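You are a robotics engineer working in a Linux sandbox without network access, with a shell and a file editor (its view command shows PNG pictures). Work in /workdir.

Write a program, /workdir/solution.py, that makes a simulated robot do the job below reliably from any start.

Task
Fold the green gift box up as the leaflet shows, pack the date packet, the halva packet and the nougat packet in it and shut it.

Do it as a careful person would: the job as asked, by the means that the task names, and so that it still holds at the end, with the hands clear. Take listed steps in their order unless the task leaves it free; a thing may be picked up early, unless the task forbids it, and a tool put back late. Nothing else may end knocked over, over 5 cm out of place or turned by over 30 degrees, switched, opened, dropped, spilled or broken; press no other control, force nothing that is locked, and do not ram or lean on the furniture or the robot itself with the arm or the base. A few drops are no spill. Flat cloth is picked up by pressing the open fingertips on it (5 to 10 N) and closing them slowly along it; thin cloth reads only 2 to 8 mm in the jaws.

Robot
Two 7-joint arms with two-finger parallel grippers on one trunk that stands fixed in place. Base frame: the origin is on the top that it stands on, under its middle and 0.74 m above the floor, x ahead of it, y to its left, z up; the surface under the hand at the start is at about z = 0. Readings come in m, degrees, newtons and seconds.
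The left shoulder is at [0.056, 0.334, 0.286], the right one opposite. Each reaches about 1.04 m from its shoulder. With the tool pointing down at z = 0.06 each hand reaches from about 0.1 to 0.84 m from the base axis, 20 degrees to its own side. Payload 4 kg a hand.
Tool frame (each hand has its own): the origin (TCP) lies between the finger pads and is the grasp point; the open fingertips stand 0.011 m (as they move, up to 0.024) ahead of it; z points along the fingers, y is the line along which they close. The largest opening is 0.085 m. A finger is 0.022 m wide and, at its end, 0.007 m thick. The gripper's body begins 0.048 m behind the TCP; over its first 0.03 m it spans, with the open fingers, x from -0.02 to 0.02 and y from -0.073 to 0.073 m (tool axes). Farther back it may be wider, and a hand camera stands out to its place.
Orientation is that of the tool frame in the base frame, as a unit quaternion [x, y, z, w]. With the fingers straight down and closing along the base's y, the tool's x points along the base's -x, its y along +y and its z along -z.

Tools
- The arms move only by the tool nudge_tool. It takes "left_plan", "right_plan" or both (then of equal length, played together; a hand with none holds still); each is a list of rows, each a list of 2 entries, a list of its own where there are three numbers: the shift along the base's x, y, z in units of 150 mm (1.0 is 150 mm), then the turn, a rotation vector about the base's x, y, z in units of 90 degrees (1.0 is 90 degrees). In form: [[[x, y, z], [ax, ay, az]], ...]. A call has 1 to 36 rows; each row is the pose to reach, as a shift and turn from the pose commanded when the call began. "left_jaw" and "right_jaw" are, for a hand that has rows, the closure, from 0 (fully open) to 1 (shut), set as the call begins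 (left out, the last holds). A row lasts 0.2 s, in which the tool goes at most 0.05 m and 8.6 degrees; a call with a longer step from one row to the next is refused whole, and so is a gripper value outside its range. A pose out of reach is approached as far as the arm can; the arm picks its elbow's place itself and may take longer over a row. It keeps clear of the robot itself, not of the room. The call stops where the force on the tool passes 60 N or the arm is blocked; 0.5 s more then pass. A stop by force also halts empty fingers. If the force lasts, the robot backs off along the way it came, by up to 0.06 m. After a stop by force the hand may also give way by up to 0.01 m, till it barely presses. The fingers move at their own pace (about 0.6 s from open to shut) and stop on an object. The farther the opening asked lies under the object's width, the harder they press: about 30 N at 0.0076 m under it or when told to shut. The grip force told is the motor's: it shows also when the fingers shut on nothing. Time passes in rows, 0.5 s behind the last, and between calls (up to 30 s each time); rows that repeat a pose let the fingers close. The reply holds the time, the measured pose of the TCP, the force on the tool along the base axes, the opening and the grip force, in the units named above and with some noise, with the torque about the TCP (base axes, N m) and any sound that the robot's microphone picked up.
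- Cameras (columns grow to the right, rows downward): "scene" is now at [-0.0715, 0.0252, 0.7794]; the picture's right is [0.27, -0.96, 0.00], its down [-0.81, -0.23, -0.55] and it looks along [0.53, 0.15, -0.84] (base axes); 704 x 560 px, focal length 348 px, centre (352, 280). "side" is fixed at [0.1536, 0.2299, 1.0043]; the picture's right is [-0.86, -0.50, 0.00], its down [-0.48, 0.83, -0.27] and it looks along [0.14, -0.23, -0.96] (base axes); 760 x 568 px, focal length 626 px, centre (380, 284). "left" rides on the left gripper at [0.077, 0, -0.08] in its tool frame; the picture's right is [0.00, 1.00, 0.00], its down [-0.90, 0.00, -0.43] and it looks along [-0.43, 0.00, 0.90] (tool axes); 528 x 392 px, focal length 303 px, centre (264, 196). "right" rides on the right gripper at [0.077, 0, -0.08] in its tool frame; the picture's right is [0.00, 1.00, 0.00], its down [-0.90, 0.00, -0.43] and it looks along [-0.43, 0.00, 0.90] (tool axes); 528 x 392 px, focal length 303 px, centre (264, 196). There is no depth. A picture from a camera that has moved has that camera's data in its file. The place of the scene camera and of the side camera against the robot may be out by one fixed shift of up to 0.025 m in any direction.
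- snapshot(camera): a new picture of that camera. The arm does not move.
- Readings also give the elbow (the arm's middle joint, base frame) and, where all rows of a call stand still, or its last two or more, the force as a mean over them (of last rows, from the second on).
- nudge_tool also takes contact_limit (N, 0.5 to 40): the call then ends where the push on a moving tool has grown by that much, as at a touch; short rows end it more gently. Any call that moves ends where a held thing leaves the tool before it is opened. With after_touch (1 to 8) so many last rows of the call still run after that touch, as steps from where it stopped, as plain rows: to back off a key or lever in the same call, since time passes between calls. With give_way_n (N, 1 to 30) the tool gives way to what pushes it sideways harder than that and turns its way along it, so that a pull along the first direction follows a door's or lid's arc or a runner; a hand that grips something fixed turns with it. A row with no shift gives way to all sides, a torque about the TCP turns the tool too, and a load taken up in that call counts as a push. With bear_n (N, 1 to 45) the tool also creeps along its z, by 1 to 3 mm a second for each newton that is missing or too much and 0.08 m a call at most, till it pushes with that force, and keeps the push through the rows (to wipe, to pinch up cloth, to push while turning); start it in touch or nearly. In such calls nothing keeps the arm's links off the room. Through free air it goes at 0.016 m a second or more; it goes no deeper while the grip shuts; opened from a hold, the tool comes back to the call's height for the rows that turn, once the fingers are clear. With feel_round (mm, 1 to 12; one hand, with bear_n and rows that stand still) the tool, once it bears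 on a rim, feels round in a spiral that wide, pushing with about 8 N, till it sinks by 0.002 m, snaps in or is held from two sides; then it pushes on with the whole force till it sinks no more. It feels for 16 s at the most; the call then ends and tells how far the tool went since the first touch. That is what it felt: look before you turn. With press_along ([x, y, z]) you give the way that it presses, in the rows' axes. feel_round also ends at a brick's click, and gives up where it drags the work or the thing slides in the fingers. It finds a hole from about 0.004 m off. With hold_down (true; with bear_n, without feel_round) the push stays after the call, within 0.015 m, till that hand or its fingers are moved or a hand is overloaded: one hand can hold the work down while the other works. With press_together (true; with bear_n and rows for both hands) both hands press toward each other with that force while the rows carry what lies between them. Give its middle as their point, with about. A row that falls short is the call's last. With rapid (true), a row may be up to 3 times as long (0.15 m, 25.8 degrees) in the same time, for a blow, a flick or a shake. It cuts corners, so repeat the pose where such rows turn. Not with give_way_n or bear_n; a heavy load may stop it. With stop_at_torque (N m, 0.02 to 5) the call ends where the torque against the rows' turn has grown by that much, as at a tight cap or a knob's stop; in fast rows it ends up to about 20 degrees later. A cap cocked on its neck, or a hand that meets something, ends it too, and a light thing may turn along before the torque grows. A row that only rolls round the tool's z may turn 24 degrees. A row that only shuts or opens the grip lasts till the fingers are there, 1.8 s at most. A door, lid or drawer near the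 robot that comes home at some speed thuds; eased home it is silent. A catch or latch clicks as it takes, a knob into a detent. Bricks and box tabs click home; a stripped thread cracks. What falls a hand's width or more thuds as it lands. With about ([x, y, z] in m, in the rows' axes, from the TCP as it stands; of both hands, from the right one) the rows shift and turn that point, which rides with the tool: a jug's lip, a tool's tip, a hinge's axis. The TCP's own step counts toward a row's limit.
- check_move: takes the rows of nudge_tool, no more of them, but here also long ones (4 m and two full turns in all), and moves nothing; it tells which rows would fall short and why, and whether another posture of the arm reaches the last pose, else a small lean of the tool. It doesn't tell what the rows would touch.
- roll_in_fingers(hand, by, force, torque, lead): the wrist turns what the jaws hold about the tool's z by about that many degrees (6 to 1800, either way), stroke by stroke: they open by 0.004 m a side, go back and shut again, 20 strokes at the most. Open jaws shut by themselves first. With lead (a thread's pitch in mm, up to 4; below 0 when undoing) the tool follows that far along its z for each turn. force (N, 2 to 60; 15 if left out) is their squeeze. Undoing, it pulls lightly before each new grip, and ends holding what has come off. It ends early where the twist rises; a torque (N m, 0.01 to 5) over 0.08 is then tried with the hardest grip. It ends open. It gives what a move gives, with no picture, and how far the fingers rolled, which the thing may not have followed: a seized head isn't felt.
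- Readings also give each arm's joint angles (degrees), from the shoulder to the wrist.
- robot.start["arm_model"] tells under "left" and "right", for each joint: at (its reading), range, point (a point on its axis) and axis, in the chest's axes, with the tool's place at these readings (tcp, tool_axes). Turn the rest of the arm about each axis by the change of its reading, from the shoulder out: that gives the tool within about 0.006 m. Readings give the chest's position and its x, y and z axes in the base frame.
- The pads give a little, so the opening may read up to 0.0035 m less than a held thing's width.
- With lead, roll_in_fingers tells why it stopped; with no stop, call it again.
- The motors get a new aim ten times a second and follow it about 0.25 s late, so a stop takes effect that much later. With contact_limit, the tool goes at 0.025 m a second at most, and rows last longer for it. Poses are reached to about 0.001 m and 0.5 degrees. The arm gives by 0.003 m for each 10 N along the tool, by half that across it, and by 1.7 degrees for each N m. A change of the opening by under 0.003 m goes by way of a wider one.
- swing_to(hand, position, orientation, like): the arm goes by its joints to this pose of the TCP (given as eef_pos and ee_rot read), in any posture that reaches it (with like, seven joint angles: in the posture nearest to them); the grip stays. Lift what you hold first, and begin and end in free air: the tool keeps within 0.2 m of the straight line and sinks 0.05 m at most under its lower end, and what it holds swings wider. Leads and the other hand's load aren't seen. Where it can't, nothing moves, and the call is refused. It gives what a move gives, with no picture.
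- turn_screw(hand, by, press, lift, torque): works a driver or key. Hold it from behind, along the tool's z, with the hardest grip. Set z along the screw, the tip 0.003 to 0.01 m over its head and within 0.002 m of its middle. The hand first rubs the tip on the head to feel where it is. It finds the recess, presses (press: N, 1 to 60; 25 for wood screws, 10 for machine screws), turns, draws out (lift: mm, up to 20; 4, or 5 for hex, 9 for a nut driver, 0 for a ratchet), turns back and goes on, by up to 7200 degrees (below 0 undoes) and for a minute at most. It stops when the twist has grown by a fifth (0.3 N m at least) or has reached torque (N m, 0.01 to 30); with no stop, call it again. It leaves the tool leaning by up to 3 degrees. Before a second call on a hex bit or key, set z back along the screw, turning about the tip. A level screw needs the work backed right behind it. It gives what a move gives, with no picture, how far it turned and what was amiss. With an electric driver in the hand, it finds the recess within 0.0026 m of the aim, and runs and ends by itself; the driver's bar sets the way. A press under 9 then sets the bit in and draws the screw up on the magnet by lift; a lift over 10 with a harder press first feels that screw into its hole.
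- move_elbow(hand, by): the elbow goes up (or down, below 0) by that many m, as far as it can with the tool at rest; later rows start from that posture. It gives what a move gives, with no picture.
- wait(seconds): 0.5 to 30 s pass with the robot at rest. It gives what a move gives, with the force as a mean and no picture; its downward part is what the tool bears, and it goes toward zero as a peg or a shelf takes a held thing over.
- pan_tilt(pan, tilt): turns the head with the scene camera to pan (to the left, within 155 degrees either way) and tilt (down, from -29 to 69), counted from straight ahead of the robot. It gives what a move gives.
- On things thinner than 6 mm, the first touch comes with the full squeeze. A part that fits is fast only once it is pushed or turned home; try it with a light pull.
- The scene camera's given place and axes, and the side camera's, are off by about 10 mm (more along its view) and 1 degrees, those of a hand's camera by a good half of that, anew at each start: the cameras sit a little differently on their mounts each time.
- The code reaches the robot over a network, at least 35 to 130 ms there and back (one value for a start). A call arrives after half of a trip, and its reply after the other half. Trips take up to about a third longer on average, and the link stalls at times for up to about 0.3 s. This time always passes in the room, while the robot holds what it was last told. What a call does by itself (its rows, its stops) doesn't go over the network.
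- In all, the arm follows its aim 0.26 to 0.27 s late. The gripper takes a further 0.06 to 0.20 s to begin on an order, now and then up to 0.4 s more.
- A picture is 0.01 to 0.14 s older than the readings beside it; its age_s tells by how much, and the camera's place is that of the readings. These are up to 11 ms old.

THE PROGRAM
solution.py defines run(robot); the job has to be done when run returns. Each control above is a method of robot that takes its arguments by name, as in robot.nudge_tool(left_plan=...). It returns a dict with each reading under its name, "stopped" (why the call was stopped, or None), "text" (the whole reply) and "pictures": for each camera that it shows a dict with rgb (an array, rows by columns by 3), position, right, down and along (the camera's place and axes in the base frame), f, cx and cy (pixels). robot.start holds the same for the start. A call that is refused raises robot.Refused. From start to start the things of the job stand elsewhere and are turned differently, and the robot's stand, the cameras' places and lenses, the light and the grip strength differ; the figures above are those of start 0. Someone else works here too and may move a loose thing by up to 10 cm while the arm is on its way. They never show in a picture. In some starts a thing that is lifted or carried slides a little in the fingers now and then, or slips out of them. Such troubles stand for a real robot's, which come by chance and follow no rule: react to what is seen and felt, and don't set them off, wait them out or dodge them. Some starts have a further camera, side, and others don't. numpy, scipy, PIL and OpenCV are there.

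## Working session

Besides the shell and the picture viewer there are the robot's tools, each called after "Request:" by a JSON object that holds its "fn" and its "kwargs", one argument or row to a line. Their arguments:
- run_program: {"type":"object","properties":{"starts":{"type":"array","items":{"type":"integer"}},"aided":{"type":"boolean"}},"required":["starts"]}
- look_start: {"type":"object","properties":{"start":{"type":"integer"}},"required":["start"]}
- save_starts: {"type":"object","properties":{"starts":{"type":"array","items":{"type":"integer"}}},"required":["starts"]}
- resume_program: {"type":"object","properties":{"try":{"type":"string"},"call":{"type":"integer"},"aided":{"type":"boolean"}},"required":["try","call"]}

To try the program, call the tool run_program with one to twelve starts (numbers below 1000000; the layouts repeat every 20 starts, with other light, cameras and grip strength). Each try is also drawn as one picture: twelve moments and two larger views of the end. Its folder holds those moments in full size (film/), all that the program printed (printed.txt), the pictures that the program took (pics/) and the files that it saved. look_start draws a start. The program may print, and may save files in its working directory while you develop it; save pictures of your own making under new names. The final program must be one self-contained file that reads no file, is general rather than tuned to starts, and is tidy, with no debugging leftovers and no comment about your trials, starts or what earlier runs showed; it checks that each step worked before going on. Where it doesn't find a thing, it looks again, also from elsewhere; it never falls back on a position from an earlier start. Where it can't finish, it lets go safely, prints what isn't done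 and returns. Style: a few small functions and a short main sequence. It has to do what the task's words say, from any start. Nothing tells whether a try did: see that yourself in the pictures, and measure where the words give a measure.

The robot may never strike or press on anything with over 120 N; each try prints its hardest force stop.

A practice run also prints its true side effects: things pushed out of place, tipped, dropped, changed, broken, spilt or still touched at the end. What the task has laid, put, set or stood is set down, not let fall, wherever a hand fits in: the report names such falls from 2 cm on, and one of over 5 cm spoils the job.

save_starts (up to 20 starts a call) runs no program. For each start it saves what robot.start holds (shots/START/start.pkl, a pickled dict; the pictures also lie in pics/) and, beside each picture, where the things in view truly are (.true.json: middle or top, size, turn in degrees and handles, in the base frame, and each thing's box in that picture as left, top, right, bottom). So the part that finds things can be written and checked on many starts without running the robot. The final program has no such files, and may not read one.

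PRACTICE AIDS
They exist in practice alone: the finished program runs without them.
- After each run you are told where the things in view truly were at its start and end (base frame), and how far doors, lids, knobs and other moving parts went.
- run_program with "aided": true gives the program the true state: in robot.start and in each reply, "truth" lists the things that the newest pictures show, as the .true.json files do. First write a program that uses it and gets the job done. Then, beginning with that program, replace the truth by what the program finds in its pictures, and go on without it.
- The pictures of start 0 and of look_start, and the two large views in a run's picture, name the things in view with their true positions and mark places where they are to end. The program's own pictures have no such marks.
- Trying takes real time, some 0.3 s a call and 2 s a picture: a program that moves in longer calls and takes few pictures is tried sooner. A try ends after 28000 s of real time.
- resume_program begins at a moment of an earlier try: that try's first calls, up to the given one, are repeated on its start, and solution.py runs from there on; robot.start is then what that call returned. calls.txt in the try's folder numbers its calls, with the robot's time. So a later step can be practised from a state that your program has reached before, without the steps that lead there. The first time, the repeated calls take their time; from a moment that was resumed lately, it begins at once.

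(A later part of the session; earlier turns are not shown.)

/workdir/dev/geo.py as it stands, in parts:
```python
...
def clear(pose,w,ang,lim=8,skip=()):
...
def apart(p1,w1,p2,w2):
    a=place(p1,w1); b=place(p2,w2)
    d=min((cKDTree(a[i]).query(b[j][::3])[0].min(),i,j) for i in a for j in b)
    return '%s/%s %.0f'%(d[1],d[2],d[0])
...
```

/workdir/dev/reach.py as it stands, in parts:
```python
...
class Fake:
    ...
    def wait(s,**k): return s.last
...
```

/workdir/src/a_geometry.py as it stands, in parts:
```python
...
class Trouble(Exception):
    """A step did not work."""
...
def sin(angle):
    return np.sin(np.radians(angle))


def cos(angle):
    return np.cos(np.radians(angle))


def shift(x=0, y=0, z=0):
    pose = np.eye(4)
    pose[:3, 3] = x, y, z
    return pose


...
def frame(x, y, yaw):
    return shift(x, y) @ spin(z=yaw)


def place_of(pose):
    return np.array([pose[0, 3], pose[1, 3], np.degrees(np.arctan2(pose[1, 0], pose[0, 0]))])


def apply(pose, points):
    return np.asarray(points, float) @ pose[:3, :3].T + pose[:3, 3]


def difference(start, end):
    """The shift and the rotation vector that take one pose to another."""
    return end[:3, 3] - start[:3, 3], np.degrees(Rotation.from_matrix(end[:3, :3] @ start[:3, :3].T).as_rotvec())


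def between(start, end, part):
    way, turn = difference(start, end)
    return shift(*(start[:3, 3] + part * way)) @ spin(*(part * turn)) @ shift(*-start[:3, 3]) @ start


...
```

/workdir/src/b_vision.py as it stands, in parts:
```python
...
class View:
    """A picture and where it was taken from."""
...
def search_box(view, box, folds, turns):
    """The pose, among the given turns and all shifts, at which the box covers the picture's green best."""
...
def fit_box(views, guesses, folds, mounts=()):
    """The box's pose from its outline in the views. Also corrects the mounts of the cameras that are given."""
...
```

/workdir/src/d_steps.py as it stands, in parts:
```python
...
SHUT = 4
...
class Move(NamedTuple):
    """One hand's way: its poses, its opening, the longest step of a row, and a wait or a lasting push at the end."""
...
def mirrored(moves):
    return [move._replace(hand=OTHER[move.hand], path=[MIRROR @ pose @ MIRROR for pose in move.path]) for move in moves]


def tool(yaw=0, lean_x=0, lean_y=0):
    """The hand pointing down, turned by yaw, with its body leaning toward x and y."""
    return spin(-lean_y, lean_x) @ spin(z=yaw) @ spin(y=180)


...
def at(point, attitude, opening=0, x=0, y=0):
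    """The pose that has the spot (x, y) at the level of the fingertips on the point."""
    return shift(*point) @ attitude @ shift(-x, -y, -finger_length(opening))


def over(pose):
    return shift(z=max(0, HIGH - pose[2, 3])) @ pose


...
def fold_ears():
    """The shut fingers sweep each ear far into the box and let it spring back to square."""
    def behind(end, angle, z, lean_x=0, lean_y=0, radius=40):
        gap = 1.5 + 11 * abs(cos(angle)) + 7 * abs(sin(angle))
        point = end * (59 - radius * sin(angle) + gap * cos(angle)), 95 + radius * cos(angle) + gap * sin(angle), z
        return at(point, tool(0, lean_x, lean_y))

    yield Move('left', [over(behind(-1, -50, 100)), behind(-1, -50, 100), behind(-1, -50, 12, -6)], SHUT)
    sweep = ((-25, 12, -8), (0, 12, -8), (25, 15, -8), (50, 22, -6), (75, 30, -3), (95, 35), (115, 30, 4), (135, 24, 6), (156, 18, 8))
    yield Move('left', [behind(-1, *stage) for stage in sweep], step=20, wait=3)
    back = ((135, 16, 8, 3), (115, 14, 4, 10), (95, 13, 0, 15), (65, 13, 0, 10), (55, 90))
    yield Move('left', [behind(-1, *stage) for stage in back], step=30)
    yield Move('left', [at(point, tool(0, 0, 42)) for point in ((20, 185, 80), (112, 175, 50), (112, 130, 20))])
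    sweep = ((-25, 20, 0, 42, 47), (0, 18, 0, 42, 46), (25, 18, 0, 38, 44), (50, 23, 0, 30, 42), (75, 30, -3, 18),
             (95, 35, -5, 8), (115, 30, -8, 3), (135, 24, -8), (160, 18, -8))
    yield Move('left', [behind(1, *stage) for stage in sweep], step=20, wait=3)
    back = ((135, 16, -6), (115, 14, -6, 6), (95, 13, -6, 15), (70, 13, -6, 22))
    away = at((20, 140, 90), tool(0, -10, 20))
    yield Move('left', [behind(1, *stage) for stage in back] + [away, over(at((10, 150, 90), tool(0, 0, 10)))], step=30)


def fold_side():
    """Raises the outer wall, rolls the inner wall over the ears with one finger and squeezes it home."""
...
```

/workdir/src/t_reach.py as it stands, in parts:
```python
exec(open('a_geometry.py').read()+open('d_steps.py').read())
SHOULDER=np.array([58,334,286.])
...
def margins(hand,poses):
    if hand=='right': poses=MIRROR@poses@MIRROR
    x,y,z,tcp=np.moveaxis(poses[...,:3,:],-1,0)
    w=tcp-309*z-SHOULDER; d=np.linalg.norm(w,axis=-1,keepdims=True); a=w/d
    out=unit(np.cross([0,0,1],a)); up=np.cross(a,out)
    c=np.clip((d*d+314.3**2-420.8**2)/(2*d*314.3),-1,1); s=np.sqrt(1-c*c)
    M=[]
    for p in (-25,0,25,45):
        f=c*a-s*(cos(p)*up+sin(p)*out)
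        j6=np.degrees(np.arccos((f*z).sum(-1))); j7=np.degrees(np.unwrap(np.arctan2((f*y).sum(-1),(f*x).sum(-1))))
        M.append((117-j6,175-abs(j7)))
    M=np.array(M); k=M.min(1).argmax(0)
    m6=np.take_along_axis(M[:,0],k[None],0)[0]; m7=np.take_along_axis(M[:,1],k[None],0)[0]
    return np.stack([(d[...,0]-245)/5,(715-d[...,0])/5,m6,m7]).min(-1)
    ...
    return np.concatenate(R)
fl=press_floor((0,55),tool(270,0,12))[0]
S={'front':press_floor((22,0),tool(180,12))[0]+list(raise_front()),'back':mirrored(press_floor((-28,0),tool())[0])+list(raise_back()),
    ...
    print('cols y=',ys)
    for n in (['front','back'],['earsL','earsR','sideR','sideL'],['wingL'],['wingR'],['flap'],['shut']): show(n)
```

```bash
cd /workdir/src; cat > /tmp/t.py <<'E'
__name__='x'
exec(open('t_reach.py').read())
import sys; sys.path.insert(0,'../dev'); import geo
def G(p): return (p[:3,3]/1000,Rotation.from_matrix(p[:3,:3]))
def behind(end, angle, z, lean_x=0, lean_y=0, radius=40,yaw=0):
    gap = 1.5 + 11 * abs(cos(angle-yaw)) + 7 * abs(sin(angle-yaw))
    point = end * (59 - radius * sin(angle) + gap * cos(angle)), 95 + radius * cos(angle) + gap * sin(angle), z
    return at(point, tool(yaw, lean_x, lean_y))
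for lid in (-40,-30):
 for yaw,ly,lx in ((0,42,0),(25,42,0),(25,42,10),(40,42,10),(25,36,0),(0,36,0)):
  print('lid',lid,yaw,ly,lx)
  print('   in',geo.clear(G(at((112,130,20),tool(yaw,lx,ly))),4,dict(fw=88,bw=86,l=lid,lfe=88,lbe=-25),12))
  for a,z,l,r,k in ((-25,20,1,47,1),(0,18,1,46,1),(25,18,.9,44,1),(50,23,.72,42,.8),(75,30,.43,40,.4)):
    print('  ',a,geo.clear(G(behind(1,a,z,lx*k,ly*l,r,yaw*k)),4,dict(fw=88,bw=86,l=lid,lfe=88,lbe=a),12))
E
python3 /tmp/t.py
```

```text
lid -40 0 42 0
   in link-/llw 4
   -25 tip+/lbe -1 tip-/lbe -1 link-/lbe 0 link+/lbe 4 link-/llw 5
   0 tip+/lbe -1 tip-/lbe -1 link-/lbe 1 link+/lbe 8 tip+/low 9
   25 tip-/lbe -1 tip+/lbe 3 link-/lbe 4 tip+/low 9 tip+/lwt 12
   50 tip-/lbe -1 tip+/lbe 6 link-/lbe 8
   75 tip-/lbe -1 tip+/lbe 8 link-/lbe 9
lid -40 25 42 0
   in link-/llw 3
   -25 tip+/lbe -1 tip-/lbe -1 link-/lbe 1 link+/lbe 1 link-/llw 4
   0 tip+/lbe -1 tip-/lbe 1 link-/lbe 3 link+/lbe 4 tip+/low 12
   25 tip+/lbe -1 tip-/lbe -1 link-/lbe 5 tip+/low 7 link+/lbe 7 tip+/lwt 9
   50 tip-/lbe -1 tip+/lbe 4 link-/lbe 8
   75 tip-/lbe -1 tip+/lbe 8 link-/lbe 10
lid -40 25 42 10
   in cam/llw 5 link-/llw 10
   -25 tip+/lbe -1 tip-/lbe 1 link+/lbe 2 link-/llw 3 link-/lbe 3
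   0 tip+/lbe -1 tip-/lbe 3 link-/lbe 6 link+/lbe 7
   25 tip+/lbe -1 tip-/lbe -0 tip+/low 6 tip+/lwt 8 link-/lbe 9 link+/lbe 10 tip-/low 12
   50 tip-/lbe -1 tip+/lbe 4 link-/lbe 11 link-/llw 12
   75 tip-/lbe -1 tip+/lbe 8 link-/lbe 10
lid -40 40 42 10
   in cam/llw 0
   -25 tip+/lbe -1 link+/lbe 2 tip-/lbe 2 link-/lbe 4 cam/llw 8 link-/llw 11
   0 tip+/lbe -1 tip-/lbe 5 link+/lbe 6 link-/lbe 8
   25 tip+/lbe -1 tip-/lbe 2 tip+/low 6 tip+/lwt 7 link+/lbe 10 tip-/low 10 link-/lbe 11
   50 tip-/lbe -0 tip+/lbe 3 link-/llw 7 link-/lbe 11
   75 tip-/lbe -1 tip+/lbe 7 link-/lbe 10
lid -40 25 36 0
   in link-/llw -1 base/llw 8
   -25 tip+/lbe -1 tip-/lbe -1 link-/llw -1 link-/lbe 0 link+/lbe 0
   0 tip+/lbe -1 tip-/lbe 1 link-/lbe 1 link+/lbe 2 link-/llw 11
   25 tip+/lbe -1 tip-/lbe -1 link-/lbe 3 link+/lbe 5 tip+/low 8 tip+/lwt 9
   50 tip-/lbe -1 tip+/lbe 4 link-/lbe 7 link+/lbe 12
   75 tip-/lbe -1 tip+/lbe 8 link-/lbe 9
lid -40 0 36 0
   in link-/llw -1 base/llw 12
   -25 tip-/lbe -1 tip+/lbe -1 link-/llw -1 link-/lbe -0 link+/lbe 2
   0 tip-/lbe -1 tip+/lbe -1 link-/lbe 0 link+/lbe 6 link-/llw 9 tip+/low 10
   25 tip-/lbe -1 tip+/lbe 3 link-/lbe 3 tip+/low 10 link+/lbe 11
   50 tip-/lbe -1 tip+/lbe 6 link-/lbe 7
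   75 tip-/lbe -1 link-/lbe 8 tip+/lbe 8
lid -30 0 42 0
   in link-/llw 4
   -25 tip+/lbe -1 tip-/lbe -1 link-/lbe 0 link+/lbe 4 link-/llw 6
   0 tip+/lbe -1 tip-/lbe -1 link-/lbe 1 link+/lbe 8 tip+/low 9
   25 tip-/lbe -1 tip+/lbe 3 link-/lbe 4 tip+/low 9 tip+/lwt 12
   50 tip-/lbe -1 tip+/lbe 6 link-/lbe 8
   75 tip-/lbe -1 tip+/lbe 8 link-/lbe 9
lid -30 25 42 0
   in cam/llw 4 link-/llw 10
   -25 tip+/lbe -1 tip-/lbe -1 link-/lbe 1 link+/lbe 1 link-/llw 3
   0 tip+/lbe -1 tip-/lbe 1 link-/lbe 3 link+/lbe 4 tip+/low 12
   25 tip+/lbe -1 tip-/lbe -1 link-/lbe 5 tip+/low 7 link+/lbe 7 tip+/lwt 9
   50 tip-/lbe -1 tip+/lbe 4 link-/lbe 8
   75 tip-/lbe -1 tip+/lbe 8 link-/lbe 10
lid -30 25 42 10
   in cam/llw 1
   -25 tip+/lbe -1 tip-/lbe 1 link+/lbe 2 link-/lbe 3 cam/llw 9 link-/llw 9
   0 tip+/lbe -1 tip-/lbe 3 link-/lbe 6 link+/lbe 7 link-/llw 12
   25 tip+/lbe -1 tip-/lbe -0 tip+/low 6 tip+/lwt 8 link-/lbe 9 link+/lbe 10 link-/llw 11 tip-/low 12
   50 tip-/lbe -1 tip+/lbe 4 link-/llw 5 link-/lbe 11
   75 tip-/lbe -1 tip+/lbe 8 link-/lbe 10
lid -30 40 42 10
   in cam/llw -1
   -25 tip+/lbe -1 cam/llw 0 link+/lbe 2 tip-/lbe 2 link-/lbe 4
   0 tip+/lbe -1 tip-/lbe 5 link+/lbe 6 link-/lbe 8
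   25 tip+/lbe -1 tip-/lbe 2 tip+/low 6 tip+/lwt 7 link-/llw 9 link+/lbe 10 tip-/low 10 link-/lbe 11
   50 tip-/lbe -0 link-/llw 2 tip+/lbe 3 link-/lbe 11
   75 tip-/lbe -1 tip+/lbe 7 link-/lbe 10
lid -30 25 36 0
   in cam/llw 4 link-/llw 5
   -25 tip+/lbe -1 link-/llw -1 tip-/lbe -1 link-/lbe 0 link+/lbe 0 base/llw 10
   0 tip+/lbe -1 tip-/lbe 1 link-/lbe 1 link+/lbe 2 link-/llw 8
   25 tip+/lbe -1 tip-/lbe -1 link-/lbe 3 link+/lbe 5 tip+/low 8 tip+/lwt 9 link-/llw 10
   50 tip-/lbe -1 tip+/lbe 4 link-/lbe 7 link+/lbe 12
   75 tip-/lbe -1 tip+/lbe 8 link-/lbe 9
lid -30 0 36 0
   in link-/llw -1
   -25 tip-/lbe -1 tip+/lbe -1 link-/llw -1 link-/lbe -0 link+/lbe 2
   0 tip-/lbe -1 tip+/lbe -1 link-/lbe 0 link+/lbe 6 link-/llw 7 tip+/low 10
   25 tip-/lbe -1 tip+/lbe 3 link-/lbe 3 tip+/low 10 link+/lbe 11
   50 tip-/lbe -1 tip+/lbe 6 link-/lbe 7
   75 tip-/lbe -1 link-/lbe 8 tip+/lbe 8
```

```bash
cd /workdir/src; python3 - <<'E'
s=open('d_steps.py').read()
s=s.replace('''    def behind(end, angle, z, lean_x=0, lean_y=0, radius=40):
        gap = 1.5 + 11 * abs(cos(angle)) + 7 * abs(sin(angle))
        point = end * (59 - radius * sin(angle) + gap * cos(angle)), 95 + radius * cos(angle) + gap * sin(angle), z
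        return at(point, tool(0, lean_x, lean_y))
''','''    def behind(end, angle, z, lean_x=0, lean_y=0, radius=40):
        yaw = 0.9 * lean_y
        gap = 1.5 + 11 * abs(cos(angle - end * yaw)) + 7 * abs(sin(angle - end * yaw))
        point = end * (59 - radius * sin(angle) + gap * cos(angle)), 95 + radius * cos(angle) + gap * sin(angle), z
        return at(point, tool(yaw, lean_x, lean_y))
''')
s=s.replace("at(point, tool(0, 0, 42)) for point in ((20, 185, 80), (112, 175, 50), (112, 130, 20))","at(point, tool(38, 5, 42)) for point in ((20, 185, 80), (112, 175, 50), (112, 132, 24))")
s=s.replace("((-25, 20, 0, 42, 47), (0, 18, 0, 42, 46), (25, 18, 0, 38, 44), (50, 23, 0, 30, 42), (75, 30, -3, 18),","((-25, 22, 5, 42, 47), (0, 20, 5, 42, 46), (25, 20, 4, 38, 44), (50, 23, 0, 30, 42), (75, 30, -3, 18),")
s=s.replace("away = at((20, 140, 90), tool(0, -10, 20))","away = at((20, 140, 90), tool(20, -10, 20))").replace("over(at((10, 150, 90), tool(0, 0, 10)))","over(at((10, 150, 90), tool(30, 0, 10)))")
open('d_steps.py','w').write(s)
s=open('t_reach.py').read()
s=s.replace('(-25,0,25,45)','(-25,0,25,50)').replace("for n in (['front','back'],['earsL','earsR','sideR','sideL'],['wingL'],['wingR'],['flap'],['shut'])","for n in (['earsL'],['earsR'],['sideR'],['sideL'])")
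open('t_reach.py','w').write(s)
E
python3 t_reach.py
```

```text
cols y= [360 320 280 240 200 160 120  80  40   0]
['earsL'] yaw -30  yaw -15  yaw 0  yaw 15  yaw 30
480 rfffffffrf | fff0234455 | ff14456799 | fff1234699 | ffff134421
460 rrffffffrf | wfrr456677 | f022234579 | ff00013579 | fffn022210
440 rrwf001111 | rrrrr44679 | f110012358 | ffnnnn1367 | ffnnn000nn
420 rrr0123333 | rrrrr23457 | f0nnnn0246 | fnnnnnn245 | fnnnnnnnnn
400 rrr1344555 | rrrrrr1246 | 0nnnnnn025 | nnnnnnn023 | nnnnnnnnnn
380 rrr1222357 | rrrrrrn024 | nnnnnnnn14 | nnnnnnnn02 | nnnnnnnnnn
360 rrr1000135 | rrnnnnrn03 | nnnnnnnnn2 | nnnnnnnnn0 | nnnnnnnnnn
340 rrrnnnn013 | rnnnnnnnn1 | nnnnnnnnn1 | nnnnnnnnnn | nnnnnnnnnn
320 rrrnnnnn02 | rnnnnnnnn0 | nnnnnnnnn0 | nnnnnnnnnn | nnnnnnnnnn
300 rrrnnnnnn0 | rnnnnnnnnn | nnnnnnnnnn | nnnnnnnnnn | nnnnnnnnnn
280 rrrnnnnnnn | rnnnnnnnnn | nnnnnnnnnn | nnnnnnnnnn | nnnnnnnnnn
260 rrnnnnnnnn | rnnnnnnnnn | nnnnnnnnnn | nnnnnnnnnn | nnnnnnnnnn
240 nrnnnnnnnn | rnnnnnnnnn | nnnnnnnnnn | nnnnnnnnnn | nnnnnnnnnn
220 nrrnnnnnnn | rrnnnnnnnn | nnnnnnnnnn | nnnnnnnnnn | nnrnnnnnnn
['earsR'] yaw -30  yaw -15  yaw 0  yaw 15  yaw 30
480 ff25642111 | ff25899999 | ff036999rr | fff12rrrrr | ffrrrfffff
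460 f036420nn0 | f036999999 | ff258999rr | ff034rrrrr | ffrrrrffff
440 f04520nnnn | f147998787 | f0369999rr | ff146rrrrr | ffrrrrf001
420 f1431nnnnn | f258876565 | f147999rrr | ff368rrrrr | ffrrrr1223
400 f252nnnnnn | f368654343 | f258999rrr | f0466rrrrr | fffrrr2345
380 f241nnnnnn | 0476432122 | f368889rrr | f1544rrrr1 | fffrrr3567
360 f33nnnnnnn | 1575310n00 | 0466667rrr | f2322rrr02 | ff0rr02365
340 f32nnnnnnn | 26631nnnnr | 1544445rrr | 03110rrr11 | fnnrrn0243
320 031nnnnnnn | 3642nnnnnr | 2422223rrr | 11nnnrr030 | fnnrnnn032
300 040nnnnnnn | 3530nnnnnr | 3210001rrr | 1nnnnrr02n | nnnrnnnn10
280 030nnnnnnn | 332nnnnnnr | 20nnnnrrrr | nnnnnrnn1n | nnnrnnnn0n
260 12nnnnnnnn | 310nnnnnrr | 1nnnnnrrrn | nnnnnnnn0n | nnnnnnnnnn
240 11nnnnnnnn | 1nnnnnnnnn | nnnnnnrrnn | nnnnrnnnnn | nnnnnnnnnn
220 10nnnnnnnn | 0nnnnnnnnn | nnnnnnrnnn | nnnnrnnnnn | nnnnnnnnnn
['sideR'] yaw -30  yaw -15  yaw 0  yaw 15  yaw 30
480 ff03699875 | fff2589998 | fff14799rr | fff02rrrrr | ffrrrrr024
460 ff14799753 | ff13699986 | ff025899rr | fff14rrrrr | ffrrrrr135
440 ff25898531 | ff25799965 | ff146999rr | fff25rrrrr | ffrrrr0356
420 f036996410 | ff36999753 | ff25899rrr | ff036rrrrr | ffrrrr1468
400 f14798520n | f047998531 | f036999rrr | ff146rrrrr | ff0rrr2589
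380 f1589631nn | f14899641n | f147889rrr | ff244rrrr1 | ff1rrr3579
360 f269952nnn | f25997530n | f156667rrr | f0322rrr02 | ff0rr02368
340 f369841nnn | 03677631nr | f244445rrr | f1110rrr14 | fnnrrn0247
320 0478730nnn | 0455552nnr | 0322223rrr | f1nnnrr034 | fnnrnnn036
300 146663nnnn | 1443331nnr | 0210001rrr | fnnnnrr032 | fnnrnnnn14
280 154442nnnn | 132111nnnr | 10nnnnrrrn | nnnnnrnn10 | nnnrnnnn03
260 232221nnnn | 210nnnnnrr | 1nnnnnrrnn | nnnnnnnn0n | nnnnnnnnn2
240 220001nnnn | 1nnnnnnnrn | nnnnnnrrnn | nnnnrnnnnn | nnnnnnnnn1
220 10nnnnnnnn | 0nnnnnnnrn | nnnnnnrnnn | nnnnrnnnnn | nnnnnnnnn0
['sideL'] yaw -30  yaw -15  yaw 0  yaw 15  yaw 30
480 rrrrrrr024 | rrr0257999 | fff2479999 | fff0356678 | ffff111235
460 rrrrrrr235 | rrr0368999 | ff03689999 | fff1444456 | ffff0nn023
440 rrrrrr0356 | rrr1369999 | ff14788899 | ff02332235 | fffnnnnn01
420 rrrrrr1468 | rrr1479999 | ff25766678 | ff13110113 | ffnnnnnnn0
400 rrrrr02579 | rrr2589999 | f036544456 | ff21nnnnn1 | ffnnnnnnnn
380 rrrrr13689 | rrr2588889 | f145322234 | f01nnnnnnn | fnnnnnnnnn
360 rrrrr14799 | rrr2666678 | f253200012 | f1nnnnnnnn | fnnnnnnnnn
340 rrrrr25899 | rrr3544456 | r2410nnnn0 | f1nnnnnnnn | fnnnnnnnnn
320 rrrr036899 | rrr3422234 | r220nnnnnn | fnnnnnnnnn | nnnnnnnnnn
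300 rrrr046678 | rrr2210012 | r00nnnnnnn | 0nnnnnnnnn | nnnnnnnnnn
280 rrrr134456 | rrr00nnnn0 | rnnnnnnnnn | nnnnnnnnnn | nnnnnnnnnn
260 rrrr022234 | rrnnnnnnnn | rnnnnnnnnn | nnnnnnnnnn | nnnnnnnnnn
240 rrrnn00012 | rrnnnnnnnn | rnnnnnnnnn | nnnnnnnnnn | nnnnnnnnnn
220 rrrnnnnnn1 | rnnnnnnnnn | nnnnnnnnnn | nnnnnnnnnn | nnnnnnnnnn
```

```bash
cd /workdir/src; python3 - <<'E'
s=open('d_steps.py').read()
old=s[s.index("    yield Move('left', [over(behind(-1, -50, 100))"):s.index("    yield Move('left', [at(point, tool(38, 5, 42))")]
new='''    start = shift(-14) @ behind(-1, -15, 25, 22)
    yield Move('left', [over(start), start], SHUT)
    sweep = ((0, 25, 22), (25, 25, 22), (50, 27, 20), (75, 31, 16), (95, 35, 12), (115, 30, 10), (135, 24, 8), (156, 18, 8))
    yield Move('left', [shift(-8 * (angle < 60)) @ behind(-1, angle, z, lean) for angle, z, lean in sweep], step=20, wait=3)
    back = ((135, 16, 8, 3), (115, 14, 8, 10), (95, 13, 8, 15), (65, 13, 8, 15), (55, 90, 8, 15))
    yield Move('left', [behind(-1, *stage) for stage in back], step=30)
'''
s=s.replace(old,new)
open('d_steps.py','w').write(s)
s=open('t_reach.py').read()
s=s.replace("for n in (['earsL'],['earsR'],['sideR'],['sideL'])","for n in (['earsL','earsR','sideR'],)").replace('tool(270,0,12)','tool(265,8,12)')
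open('t_reach.py','w').write(s)
E
python3 t_reach.py
cat > /tmp/t.py <<'E'
__name__='x'
exec(open('t_reach.py').read())
import sys; sys.path.insert(0,'../dev'); import geo
def G(p): return (p[:3,3]/1000,Rotation.from_matrix(p[:3,:3]))
M=list(fold_ears()); H=mirrored(fl)[1].path[0]
for p,a in zip(M[0].path[1:]+M[1].path+M[2].path,(0,0,25,50,75,95,115,135,156,135,115,95,88,88)):
    print(a,geo.clear(G(p),4,dict(fw=88,bw=86,l=-40,lfe=a),8),'|',geo.apart(G(p),4,G(H),4))
for p,a in zip(M[3].path+M[4].path+M[5].path,(-25,-25,-25,-25,0,25,50,75,95,115,135,160,135,115,95,88,88,88)):
    print(a,geo.clear(G(p),4,dict(fw=88,bw=86,l=-40,lfe=88,lbe=a),8),'|',geo.apart(G(p),4,G(H),4))
print('holder',geo.clear(G(H),4,dict(fw=88,bw=86,l=-35,rfe=88,rbe=88),15))
w=0
for m in fold_side():
    w=m.opening or w
    print(geo.apart(G(m.path[-1]),w,G(H),4),end='; ')
E
python3 /tmp/t.py
```

```text
cols y= [360 320 280 240 200 160 120  80  40   0]
['earsL', 'earsR', 'sideR'] yaw -30  yaw -15  yaw 0  yaw 15  yaw 30
480 ffffffffff | fff0234455 | fff1468999 | ffff134rrr | ffffrrrrrr
460 rfffrrffff | ff12456676 | ff02579999 | ffff24rrrr | ffffrrrrrr
440 rrwrrrnnnn | ff24678765 | ff14699999 | fwf136rrrr | ffwfrrrrrn
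420 rrrrrrrnnn | ff36776553 | ff2589999r | fff254rrrr | ffffrrrrnn
400 rrrrrnrnnn | f046654331 | f03678887r | ff0332rrrr | fwffrrrnnn
380 rrr1nnnnnn | f14643211n | f14556665r | ff2221rrrr | fffnrrnnnn
360 rrrnnnnnnn | r115310n0n | f1433444rr | f0110nrrrr | ffnnrrnnnn
340 rrrnnnnnnn | r0031nnnnn | f2212222rr | f0nnnnrrrr | wnnnrnnnnn
320 rrrnnnnnnn | rrrrnnnnnn | 000n0000rr | fnnnnnrrrn | fnnnrnnnnn
300 rrrnnnnnnn | rrrrnnnnnn | 0nnnnnnnrr | nnnnnnrnnn | nnnnrnnnnn
280 rrrnnnnnnn | rrrrrnnnnn | nnnnnnnrrr | nnnnnnrnnn | nnnnnnnnnn
260 rrnnnnnnnn | rnnnnnnnnn | nnnnnnnrrr | nnnnnrnnnn | nnnnnnnnnn
240 rrnnnnnnnn | rnnnnnnnnr | nnnnnnnrrn | nnnnnrnnnn | nnnnnnnnnn
220 rnnnnnnnnn | nnnnnnnnnr | nnnnnnnrnn | nnnnnnnnnn | nnnnnnnnnn
0 link-/lfe 1 link+/lfe 3 link-/fw 4 | link-/base 115
0 link+/lfe -1 link-/lfe -1 tip+/lfe -1 tip-/lfe -1 | link-/base 116
25 tip-/lfe -1 link-/lfe -1 link+/lfe 1 tip+/lfe 2 | link-/base 114
50 tip-/lfe -1 link-/lfe -1 link+/lfe 6 tip+/lfe 6 | link-/base 107
75 tip-/lfe -1 link-/lfe 3 tip+/lfe 8 | link-/base 92
95 tip-/lfe -1 link-/lfe 6 | link-/base 78
115 tip-/lfe -1 link-/lfe 3 | link-/base 66
135 tip-/lfe -1 link-/lfe 2 tip+/lfe 7 | link-/base 53
156 tip-/lfe -0 link-/lfe 3 tip+/lfe 4 link+/lfe 5 | link-/base 41
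135 tip-/lfe -1 link-/lfe 2 tip+/lfe 7 link+/lfe 7 | link-/base 57
115 tip-/lfe -1 link-/lfe 3 tip+/low 8 tip+/lfe 8 | link-/base 83
95 tip-/lfe -1 link-/lfe 2 tip+/low 6 | link-/base 103
88 tip+/low 6 | link-/base 123
88  | link-/wrist 140
-25  | tip-/base 212
-25  | cam/wrist 203
-25 cam/llw 4 | cam/wrist 163
-25 tip+/lbe -1 tip-/lbe 1 link+/lbe 3 link-/lbe 4 link-/llw 5 | cam/base 158
0 tip+/lbe -1 tip-/lbe 4 link+/lbe 5 link-/lbe 6 | cam/base 164
25 tip+/lbe -1 tip-/lbe 1 link-/lbe 8 link+/lbe 8 | cam/base 157
50 tip-/lbe -1 tip+/lbe 3 | cam/base 143
75 tip-/lbe -1 tip+/lbe 7 | link-/base 125
95 tip-/lbe -1 link-/lbe 6 | link-/base 91
115 tip-/lbe -1 link-/lbe 4 | link-/base 72
135 tip-/lbe -0 link-/lbe 3 tip+/lbe 8 | link-/base 53
160 tip-/lbe 1 tip+/lbe 4 link-/lbe 5 link+/lbe 6 | link-/base 38
135 tip-/lbe -1 link-/lbe 1 link+/lbe 6 tip+/lbe 7 | link-/base 52
115 tip-/lbe -1 link-/lbe -1 link+/lfe 5 | link-/base 74
95 tip-/lbe -1 link-/lbe 2 tip+/low 7 | link-/base 100
88 tip+/low 6 | cam/base 130
88  | link-/wrist 155
88  | cam/wrist 166
holder tip-/floor -1 tip+/floor -0 link-/l 1 link-/rlw 2 link-/bw 4 link+/rfe 7 cam/rlw 8 link-/rbe 10 cam/bw 11 cam/rbe 11 link+/rbe 12 base/rbe 13
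cam/base 174; cam/base 164; cam/wrist 98; link-/wrist 152; link-/base 78; link-/base 66; link-/base 63; link-/base 61; link-/base 56; link-/base 59; link-/base 61; link-/base 62; link-/wrist 73; link-/wrist 70; link-/base 69; link-/wrist 98; 
```

```bash
cd /workdir/src; cat > e_arms.py <<'E'


# ---------------------------------------------------------------- moving

HOME = {'left': at((350, 520, 226), tool(135)), 'right': at((330, -250, 226), tool(-135))}


def in_rows(start, goals, step):
    """Divides the hands' ways into rows that are short enough."""
    rows = []
    for goal in goals:
        lengths = np.linalg.norm([difference(a, b) for a, b in zip(start, goal)], axis=2)
        count = max(1, int(np.ceil(np.max(lengths / (step, min(8, step / 2))))))
        rows += [[between(a, b, k / count) for a, b in zip(start, goal)] for k in range(1, count + 1)]
        start = goal
    return rows


class Arms:
    """Moves the hands through poses in the base frame and keeps the last readings."""

    def __init__(self, robot):
        self.robot, self.reply, self.clicks = robot, robot.start, 0
        self.aims = {hand: self.pose(hand) for hand in SIGN}

    def pose(self, hand):
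        pose = shift(*np.multiply(self.reply[f'{hand}_eef_pos'], 1000))
        pose[:3, :3] = Rotation.from_quat(self.reply[f'{hand}_ee_rot']).as_matrix()
        return pose

    def opening(self, hand):
        return 1000 * self.reply[f'{hand}_opening']

    def plan(self, hand, poses):
        return [np.divide(difference(self.aims[hand], pose), [[150], [90]]).tolist() for pose in poses]

    def go(self, paths, step=45, opening=None, **options):
        """Returns True if the way ended early at the touch that contact_limit asks for."""
        if opening is not None:
            options.update({f'{hand}_jaw': float(np.clip(1 - opening / 85, 0, 1)) for hand in paths})
        rows = list(zip(*paths.values()))
        while rows:
            rows = in_rows([self.aims[hand] for hand in paths], rows, step)
            done = min(len(rows), 22)
            plans = {f'{hand}_plan': self.plan(hand, poses) for hand, poses in zip(paths, zip(*rows[:done]))}
            self.reply = self.robot.nudge_tool(**plans, **options)
            self.clicks += ' '.join(re.findall('heard:.*', self.reply['text'])).count('click')
            stop = self.reply['stopped']
            self.aims.update({hand: self.pose(hand) if stop or 'bear_n' in options else pose for hand, pose in zip(paths, rows[done - 1])})
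            if stop and 'held thing left' in stop:
                done = int(re.search(r'row (\d+)', stop).group(1)) - 1
            elif stop and 'contact_limit' in options:
                return True
            elif stop or re.search('out of reach|would meet', self.reply['text']):
                self.aims.update({hand: self.pose(hand) for hand in paths})
                raise Trouble(stop or 'a hand cannot get where it should')
            rows = rows[done:]
        return False

    def perform(self, moves, box=np.eye(4)):
        for move in moves:
            path = [box @ pose for pose in move.path]
            self.go({move.hand: path}, move.step, move.opening)
            if move.push:
                self.go({move.hand: path[-1:] * 6}, bear_n=move.push, hold_down=True, press_along=[0, 0, -1])
            if move.wait:
                self.reply = self.robot.wait(seconds=move.wait)

    def go_home(self):
        self.go({hand: [over(self.aims[hand]), HOME[hand]] for hand in SIGN})
        self.aims = {hand: self.pose(hand) for hand in SIGN}


class Eyes:
    """Takes pictures, with each camera's mount corrected as far as it is known."""

    def __init__(self, robot):
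        self.robot = robot
        self.mounts = {camera: np.zeros(6) for camera in ('scene', 'left', 'right')}

    def view(self, camera='scene'):
        return View(self.robot.snapshot(camera=camera)['pictures'][camera], camera, self.mounts[camera])


def calibrate(arms, eyes):
    """Finds the flat blank, and corrects all cameras by looking at it from several sides."""
    views = [eyes.view()]
    guesses = [search_box(views[0], np.eye(4), {}, range(-180, 180, 3))]
    for hand, sign in SIGN.items():
        for yaw in (225, 135, 45):
            arms.go({hand: [shift(*apply(guesses[0], (90, sign * 70, 235))) @ tool(sign * yaw)]}, opening=85)
            views.append(eyes.view(hand))
            guesses.append(search_box(views[-1], guesses[0], {}, range(-6, 7, 2)))
        arms.go_home()
    return fit_box(views, guesses, {}, eyes.mounts)


def locate(eyes, box, folds):
    view = eyes.view()
    return fit_box([view], [search_box(view, box, folds, range(-30, 31, 2))], folds)
E
cat > z_dev.py <<'E'


import pickle
np.set_printoptions(precision=1, suppress=True, linewidth=170)
TRUTH = {}
PREV = {}
class Spy:
    def __init__(s, robot):
        s._r = robot; s.start = robot.start; s.Refused = robot.Refused; s.n = 0; s.t = 0; s.note(robot.start)
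    def note(s, r):
        for t in r.get('truth') or []: TRUTH[t['name']] = t
        s.t = r.get('time', s.t); s.last = r
    def __getattr__(s, k):
        f = getattr(s._r, k)
        def g(**a):
            r = f(**a); s.n += 1
            if isinstance(r, dict): s.note(r)
            return r
        return g
def truebox():
    t = TRUTH['green gift box']; return frame(t['centre'][0]*1000, t['centre'][1]*1000, t['yaw']+90)
def angles():
    A = {''.join(w[0] for w in k[15:].split()): t['now'] for k, t in TRUTH.items() if 'now' in t and k.startswith('green')}
    d = {k: v for k, v in A.items() if abs(v-PREV.get(k, 0)) > 1.5}; PREV.update(d)
    return ' '.join('%s=%.0f' % kv for kv in sorted(d.items()))
def err(box): return place_of(np.linalg.inv(box) @ truebox()) if 'green gift box' in TRUTH else ''
def keep(name, thing): pickle.dump(thing, open(name+'.pkl', 'wb'))
E
cat > x1.py <<'E'
def drag(arms, box, goal, pts, z, step):
    P={h:at((*pts[h],z),tool(SIGN[h]*45),SHUT) for h in SIGN}
    arms.go({h:[over(box@P[h]),shift(z=15)@box@P[h]] for h in SIGN},opening=SHUT)
    arms.go({h:[box@P[h]]*2 for h in SIGN},step=8)
    F=[arms.reply[h+'_ft_force'] for h in SIGN]
    arms.go({h:[between(box,goal,k)@P[h] for k in (.25,.5,.75,1)] for h in SIGN},step=step)
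    print('F',F,[arms.reply[h+'_ft_force'] for h in SIGN])
    arms.go({h:[shift(z=20)@goal@P[h]] for h in SIGN},step=15)
    arms.go_home()
def run(robot):
    robot=Spy(robot); arms=Arms(robot); eyes=Eyes(robot)
    arms.go_home(); box=calibrate(arms,eyes); print(robot.t,place_of(box),err(box),eyes.mounts)
    v=eyes.view(); keep('home',dict(pic=robot.last['pictures']['scene'],mounts=eyes.mounts,truth=dict(TRUTH),box=box))
    b=locate(eyes,box,{}); print('again',err(b)); home=box
    s=-1 if place_of(box)[2]>0 else 1
    goal=box@frame(-15,10*s,14*s)
    for g,z,step in ((goal,0,12),(home,1.5,12),(goal,-3,12),(home,0,4)):
        drag(arms,b,g,{'left':(175,50),'right':(0,-128)},z,step); b=locate(eyes,g,{}); print(robot.t,z,step,'lag',place_of(np.linalg.inv(g)@b),'err',err(b))
E
cat > mk.sh <<'E'
#!/bin/sh
cd /workdir/src; cat [a-h]_*.py "$@" > ../solution.py; python3 -m py_compile ../solution.py
E
chmod +x mk.sh; ./mk.sh z_dev.py x1.py
```

```text
(no output)
```

Request:
{"fn": "run_program", "kwargs": {
  "starts": [0,7,14],
  "aided": true
}}

```text
start 0: the program ran to its end; ended at 96 s after 43 calls; force stops 0; side effects: none; picture: runs/036_start0/film.png
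truly, at the start (base frame, m): green gift box middle [0.296, 0.107, 0.002], turned -93.0 degrees; date packet middle [0.484, 0.315, 0.011], turned 0.0 degrees; green gift box inside top [0.3, 0.107, 0.003], turned -93.0 degrees; halva packet middle [0.55, -0.092, 0.01], turned -25.0 degrees; nougat packet middle [0.166, -0.127, 0.01], turned -169.0 degrees; brass thumb nut middle [0.495, -0.205, 0.007], turned 0.0 degrees; green gift box right lid wing middle [0.466, -0.01, 0.002], turned to 0.0 degrees (shut 90.0, open 0.0); tea glass middle [0.42, -0.28, 0.038], turned 0.0 degrees; green gift box right back ear middle [0.376, -0.018, 0.002], turned to 0.0 degrees (shut 90.0, open 0.0); wooden handle bar middle [0.335, -0.2, 0.007], turned 0.0 degrees; tea glass middle [0.5, -0.285, 0.038], turned 0.0 degrees; green gift box right inner wall middle [0.286, -0.084, 0.002], turned to 0.0 degrees (shut 90.0, open 0.0); green gift box right wall top middle [0.287, -0.053, 0.002], turned to 0.0 degrees (shut 90.0, open 0.0); green gift box left lid wing middle [0.477, 0.206, 0.002], turned to 0.0 degrees (shut 90.0, open 0.0); green gift box right outer wall middle [0.289, -0.02, 0.002], turned to -0.0 degrees (shut 90.0, open 0.0); green gift box left back ear middle [0.388, 0.223, 0.002], turned to 0.0 degrees (shut 90.0, open 0.0)
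truly, at the end (base frame, m): green gift box middle [0.289, 0.111, 0.002], turned -88.0 degrees; date packet middle [0.484, 0.315, 0.011], turned 0.0 degrees; green gift box inside top [0.293, 0.111, 0.003], turned -88.0 degrees; halva packet middle [0.55, -0.092, 0.01], turned -25.0 degrees; nougat packet middle [0.166, -0.127, 0.01], turned -169.0 degrees; tea glass middle [0.42, -0.28, 0.038], turned 0.0 degrees; wooden handle bar middle [0.335, -0.2, 0.007], turned 0.0 degrees; tea glass middle [0.422, -0.36, 0.038], turned 0.0 degrees; tea glass middle [0.5, -0.285, 0.038], turned 0.0 degrees; wooden tea carrier middle [0.29, -0.405, 0.065], turned -90.0 degrees; brass thumb nut middle [0.495, -0.205, 0.007], turned 0.0 degrees; tea glass middle [0.502, -0.365, 0.038], turned 0.0 degrees; tea glass middle [0.42, -0.44, 0.038], turned 0.0 degrees; green gift box right inner wall middle [0.297, -0.08, 0.002], turned to -0.0 degrees (shut 90.0, open 0.0); green gift box right wall top middle [0.296, -0.049, 0.002], turned to 0.5 degrees (shut 90.0, open 0.0); tea glass middle [0.5, -0.445, 0.038], turned 0.0 degrees
truly, parts that move: green gift box right lid wing turns from 90 (shut) to 0 (open) degrees: 0 at the start, 0 to 0.2 on the way, 0.2 at the end; green gift box right back ear turns from 90 (shut) to 0 (open) degrees: 0 at the start, 0 to 0.1 on the way, 0.1 at the end; green gift box right inner wall turns from 90 (shut) to 0 (open) degrees: 0 at the start, 0 to 0 on the way, -0 at the end; green gift box right wall top turns from 90 (shut) to 0 (open) degrees: 0 at the start, 0 to 0.5 on the way, 0.5 at the end; green gift box left lid wing turns from 90 (shut) to 0 (open) degrees: 0 at the start, 0 to 0.1 on the way, 0.1 at the end; green gift box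 right outer wall turns from 90 (shut) to 0 (open) degrees: -0 at the start, -0 to -0 on the way, -0 at the end; green gift box left back ear turns from 90 (shut) to 0 (open) degrees: 0 at the start, 0 to 0.1 on the way, 0.1 at the end; green gift box left inner wall turns from 90 (shut) to 0 (open) degrees: 0 at the start, 0 to 0 on the way, 0 at the end
35.0 [295.6 107.1  -3. ] [ 0.4 -0.1 -0. ] {'scene': array([-2. , 12.8, 16. , -0.2, -0.8, -0.1]), 'left': array([-1. ,  6.4, 12.1, -0.3,  0.2, -0.1]), 'right': array([-2.1, -3.4, -0.8, -0.2, -0. , -0.3])}
again [ 0.4 -0.1 -0. ]
F [[-1.3, 0.6, 8.0], [-1.0, -1.3, 8.2]] [[1.3, -1.5, 3.2], [-2.2, -2.3, 8.0]]
51.8 0 12 lag [10.8 -1.9 -7.3] err [-0.1 -0.1  0.3]
F [[-0.2, 0.1, 1.1], [-1.1, -0.3, -0.1]] [[-0.6, 1.6, 5.7], [0.8, 0.1, 2.4]]
66.1 1.5 12 lag [-3.3  5.9  5.4] err [ 0.3 -0.2  0.6]
F [[-4.0, 0.9, 14.3], [-0.7, -2.1, 10.5]] [[1.7, -3.7, 10.6], [-3.3, -3.0, 14.5]]
80.2 -3 12 lag [ 7.8 -1.6 -4.8] err [-0.1  0.2 -0.2]
F [[0.4, -0.2, 4.3], [-0.3, -1.2, 5.4]] [[-1.1, 2.5, 5.1], [1.7, 0.9, 4.4]]
95.5 0 4 lag [-6.7  3.7  5.3] err [-0.1 -0.1 -0.3]

start 7: the program ran to its end; ended at 94 s after 43 calls; force stops 0; side effects: none; picture: runs/036_start7/film.png
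truly, at the start (base frame, m): green gift box middle [0.347, 0.102, 0.002], turned -58.0 degrees; date packet middle [0.532, 0.375, 0.011], turned 76.0 degrees; green gift box inside top [0.35, 0.104, 0.003], turned -58.0 degrees; halva packet middle [0.56, -0.041, 0.01], turned -131.0 degrees; nougat packet middle [0.099, 0.102, 0.01], turned -4.0 degrees; green gift box left lid wing middle [0.439, 0.286, 0.002], turned to 0.0 degrees (shut 90.0, open 0.0); green gift box left back ear middle [0.356, 0.25, 0.002], turned to 0.0 degrees (shut 90.0, open 0.0); green gift box lid middle [0.495, 0.194, 0.002], turned to -0.0 degrees (shut 90.0, open 0.0); green gift box tuck flap middle [0.565, 0.237, 0.002], turned to -0.0 degrees (shut 90.0, open 0.0); green gift box right outer wall middle [0.414, -0.007, 0.002], turned to -0.0 degrees (shut 90.0, open 0.0); green gift box right front ear middle [0.337, -0.047, 0.002], turned to -0.0 degrees (shut 90.0, open 0.0); green gift box right wall top middle [0.431, -0.034, 0.002], turned to 0.0 degrees (shut 90.0, open 0.0); green gift box back wall middle [0.422, 0.148, 0.002], turned to -0.0 degrees (shut 90.0, open 0.0); green gift box left wall top middle [0.262, 0.237, 0.002], turned to 0.0 degrees (shut 90.0, open 0.0); green gift box right inner wall middle [0.448, -0.061, 0.002], turned to 0.0 degrees (shut 90.0, open 0.0); green gift box left outer wall middle [0.279, 0.21, 0.002], turned to -0.0 degrees (shut 90.0, open 0.0)
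truly, at the end (base frame, m): green gift box middle [0.345, 0.097, 0.002], turned -62.0 degrees; date packet middle [0.532, 0.375, 0.011], turned 76.0 degrees; green gift box inside top [0.349, 0.099, 0.003], turned -62.0 degrees; halva packet middle [0.56, -0.041, 0.01], turned -131.0 degrees; nougat packet middle [0.099, 0.102, 0.01], turned -4.0 degrees; tea glass middle [0.42, -0.23, 0.038], turned 0.0 degrees; tea glass middle [0.422, -0.31, 0.038], turned 0.0 degrees; wooden tea carrier middle [0.29, -0.355, 0.065], turned -90.0 degrees; wooden handle bar middle [0.335, -0.15, 0.007], turned 0.0 degrees; tea glass middle [0.42, -0.39, 0.038], turned 0.0 degrees; tea glass middle [0.5, -0.235, 0.038], turned 0.0 degrees; tea glass middle [0.502, -0.315, 0.038], turned 0.0 degrees; brass thumb nut middle [0.495, -0.155, 0.007], turned 0.0 degrees; tea glass middle [0.5, -0.395, 0.038], turned 0.0 degrees; green gift box right front ear middle [0.324, -0.05, 0.002], turned to 0.1 degrees (shut 90.0, open 0.0); green gift box right inner wall middle [0.434, -0.073, 0.002], turned to -0.0 degrees (shut 90.0, open 0.0)
truly, parts that move: green gift box left lid wing turns from 90 (shut) to 0 (open) degrees: 0 at the start, 0 to 0.3 on the way, 0.3 at the end; green gift box left back ear turns from 90 (shut) to 0 (open) degrees: 0 at the start, 0 to 0.2 on the way, 0.2 at the end; green gift box lid turns from 90 (shut) to 0 (open) degrees: -0 at the start, -0 to -0 on the way, 0 at the end; green gift box tuck flap turns from 90 (shut) to 0 (open) degrees: -0 at the start, -0 to 0.1 on the way, 0.1 at the end; green gift box right outer wall turns from 90 (shut) to 0 (open) degrees: -0 at the start, -0 to -0 on the way, -0 at the end; green gift box right front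 ear turns from 90 (shut) to 0 (open) degrees: -0 at the start, -0 to 0.1 on the way, 0.1 at the end; green gift box right wall top turns from 90 (shut) to 0 (open) degrees: 0 at the start, 0 to 0.3 on the way, 0.3 at the end; green gift box back wall turns from 90 (shut) to 0 (open) degrees: -0 at the start, -0 to -0 on the way, -0 at the end
33.2 [346.1 103.   31.7] [ 0.3 -1.4  0.3] {'scene': array([-5.8, 15.9,  3.2,  0. , -0.6,  0.5]), 'left': array([-7.6,  8.2,  7.6, -0. , -0.3,  0.7]), 'right': array([-5.1,  8.6,  1.5, -0.2, -0.3, -0.3])}
again [ 0.2 -1.4  0.3]
F [[-0.6, 1.1, 2.8], [0.3, -0.8, 5.6]] [[-0.3, 2.6, 7.6], [0.4, 1.0, 3.9]]
50.0 0 12 lag [1.4 4.5 6.3] err [-0.1 -1.4 -0. ]
F [[-0.2, 0.8, 5.9], [0.2, -0.9, 4.4]] [[-0.1, -1.7, 4.3], [-0.3, -0.9, 3.8]]
63.8 1.5 12 lag [-5.7 -0.8 -4.1] err [-0.3 -1.4  0.4]
F [[-1.6, -0.2, 9.6], [-3.6, -1.9, 14.8]] [[-0.3, 3.8, 9.6], [2.3, 2.7, 9.4]]
77.4 -3 12 lag [0.6 2.3 3.9] err [ 0.2 -1.1  0.4]
F [[-2.4, -0.7, 9.7], [-0.7, -0.1, 3.6]] [[1.2, -2.8, 6.0], [-2.1, -1.1, 5.2]]
94.3 0 4 lag [-3.7 -3.2 -4.2] err [-0.2 -1.4  0.5]

start 14: the program crashed; ended at 4 s after 1 calls; force stops 0; side effects: none; picture: runs/036_start14/film.png
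truly, at the start (base frame, m): green gift box middle [0.325, 0.358, 0.002], turned -116.0 degrees; date packet middle [0.579, 0.53, 0.011], turned -105.0 degrees; green gift box inside top [0.329, 0.356, 0.003], turned -116.0 degrees; halva packet middle [0.445, 0.074, 0.01], turned -142.0 degrees; nougat packet middle [0.064, 0.185, 0.01], turned 134.0 degrees; green gift box left wall top middle [0.396, 0.501, 0.002], turned to 0.0 degrees (shut 90.0, open 0.0); green gift box left inner wall middle [0.411, 0.53, 0.002], turned to 0.0 degrees (shut 90.0, open 0.0); green gift box left outer wall middle [0.382, 0.472, 0.002], turned to -0.0 degrees (shut 90.0, open 0.0); tea glass middle [0.42, -0.08, 0.038], turned 0.0 degrees; wooden handle bar middle [0.335, 0.0, 0.007], turned 0.0 degrees; green gift box left back ear middle [0.457, 0.428, 0.002], turned to 0.0 degrees (shut 90.0, open 0.0); green gift box left front ear middle [0.301, 0.505, 0.002], turned to -0.0 degrees (shut 90.0, open 0.0); brass thumb nut middle [0.495, -0.005, 0.007], turned 0.0 degrees; tea glass middle [0.5, -0.085, 0.038], turned 0.0 degrees; green gift box right lid wing middle [0.434, 0.183, 0.002], turned to 0.0 degrees (shut 90.0, open 0.0); green gift box right back ear middle [0.349, 0.211, 0.002], turned to 0.0 degrees (shut 90.0, open 0.0)
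truly, at the end (base frame, m): green gift box middle [0.325, 0.358, 0.002], turned -116.0 degrees; date packet middle [0.579, 0.53, 0.011], turned -105.0 degrees; green gift box inside top [0.329, 0.356, 0.003], turned -116.0 degrees; halva packet middle [0.445, 0.074, 0.01], turned -142.0 degrees; nougat packet middle [0.064, 0.185, 0.01], turned 134.0 degrees; tea glass middle [0.422, -0.16, 0.038], turned 0.0 degrees; tea glass middle [0.42, -0.24, 0.038], turned 0.0 degrees; wooden tea carrier middle [0.29, -0.205, 0.065], turned -90.0 degrees; green gift box left wall top middle [0.396, 0.501, 0.002], turned to 0.0 degrees (shut 90.0, open 0.0); green gift box left outer wall middle [0.382, 0.472, 0.002], turned to -0.0 degrees (shut 90.0, open 0.0); green gift box left inner wall middle [0.411, 0.53, 0.002], turned to 0.0 degrees (shut 90.0, open 0.0); green gift box left front ear middle [0.301, 0.505, 0.002], turned to -0.0 degrees (shut 90.0, open 0.0); tea glass middle [0.42, -0.08, 0.038], turned 0.0 degrees; tea glass middle [0.502, -0.165, 0.038], turned 0.0 degrees; tea glass middle [0.5, -0.245, 0.038], turned 0.0 degrees; green gift box left back ear middle [0.457, 0.428, 0.002], turned to 0.0 degrees (shut 90.0, open 0.0)
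truly, parts that move: green gift box left wall top turns from 90 (shut) to 0 (open) degrees: 0 at the start, 0 to 0 on the way, 0 at the end; green gift box left inner wall turns from 90 (shut) to 0 (open) degrees: 0 at the start, 0 to 0 on the way, 0 at the end; green gift box left outer wall turns from 90 (shut) to 0 (open) degrees: -0 at the start, -0 to -0 on the way, -0 at the end; green gift box left back ear turns from 90 (shut) to 0 (open) degrees: 0 at the start, 0 to 0 on the way, 0 at the end; green gift box left front ear turns from 90 (shut) to 0 (open) degrees: -0 at the start, -0 to -0 on the way, -0 at the end; green gift box right lid wing turns from 90 (shut) to 0 (open) degrees: 0 at the start, 0 to 0 on the way, 0 at the end; green gift box right back ear turns from 90 (shut) to 0 (open) degrees: 0 at the start, 0 to 0 on the way, 0 at the end
Traceback (most recent call last):
  File "solution.py", line 666, in run
    arms.go_home(); box=calibrate(arms,eyes); print(robot.t,place_of(box),err(box),eyes.mounts)
    ~~~~~~~~~~~~^^
  File "solution.py", line 597, in go_home
    self.go({hand: [over(self.aims[hand]), HOME[hand]] for hand in SIGN})
    ~~~~~~~^^^^^^^^^^^^^^^^^^^^^^^^^^^^^^^^^^^^^^^^^^^^^^^^^^^^^^^^^^^^^^
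  File "solution.py", line 583, in go
    raise Trouble(stop or 'a hand cannot get where it should')
<run_path>.Trouble: a hand cannot get where it should
```

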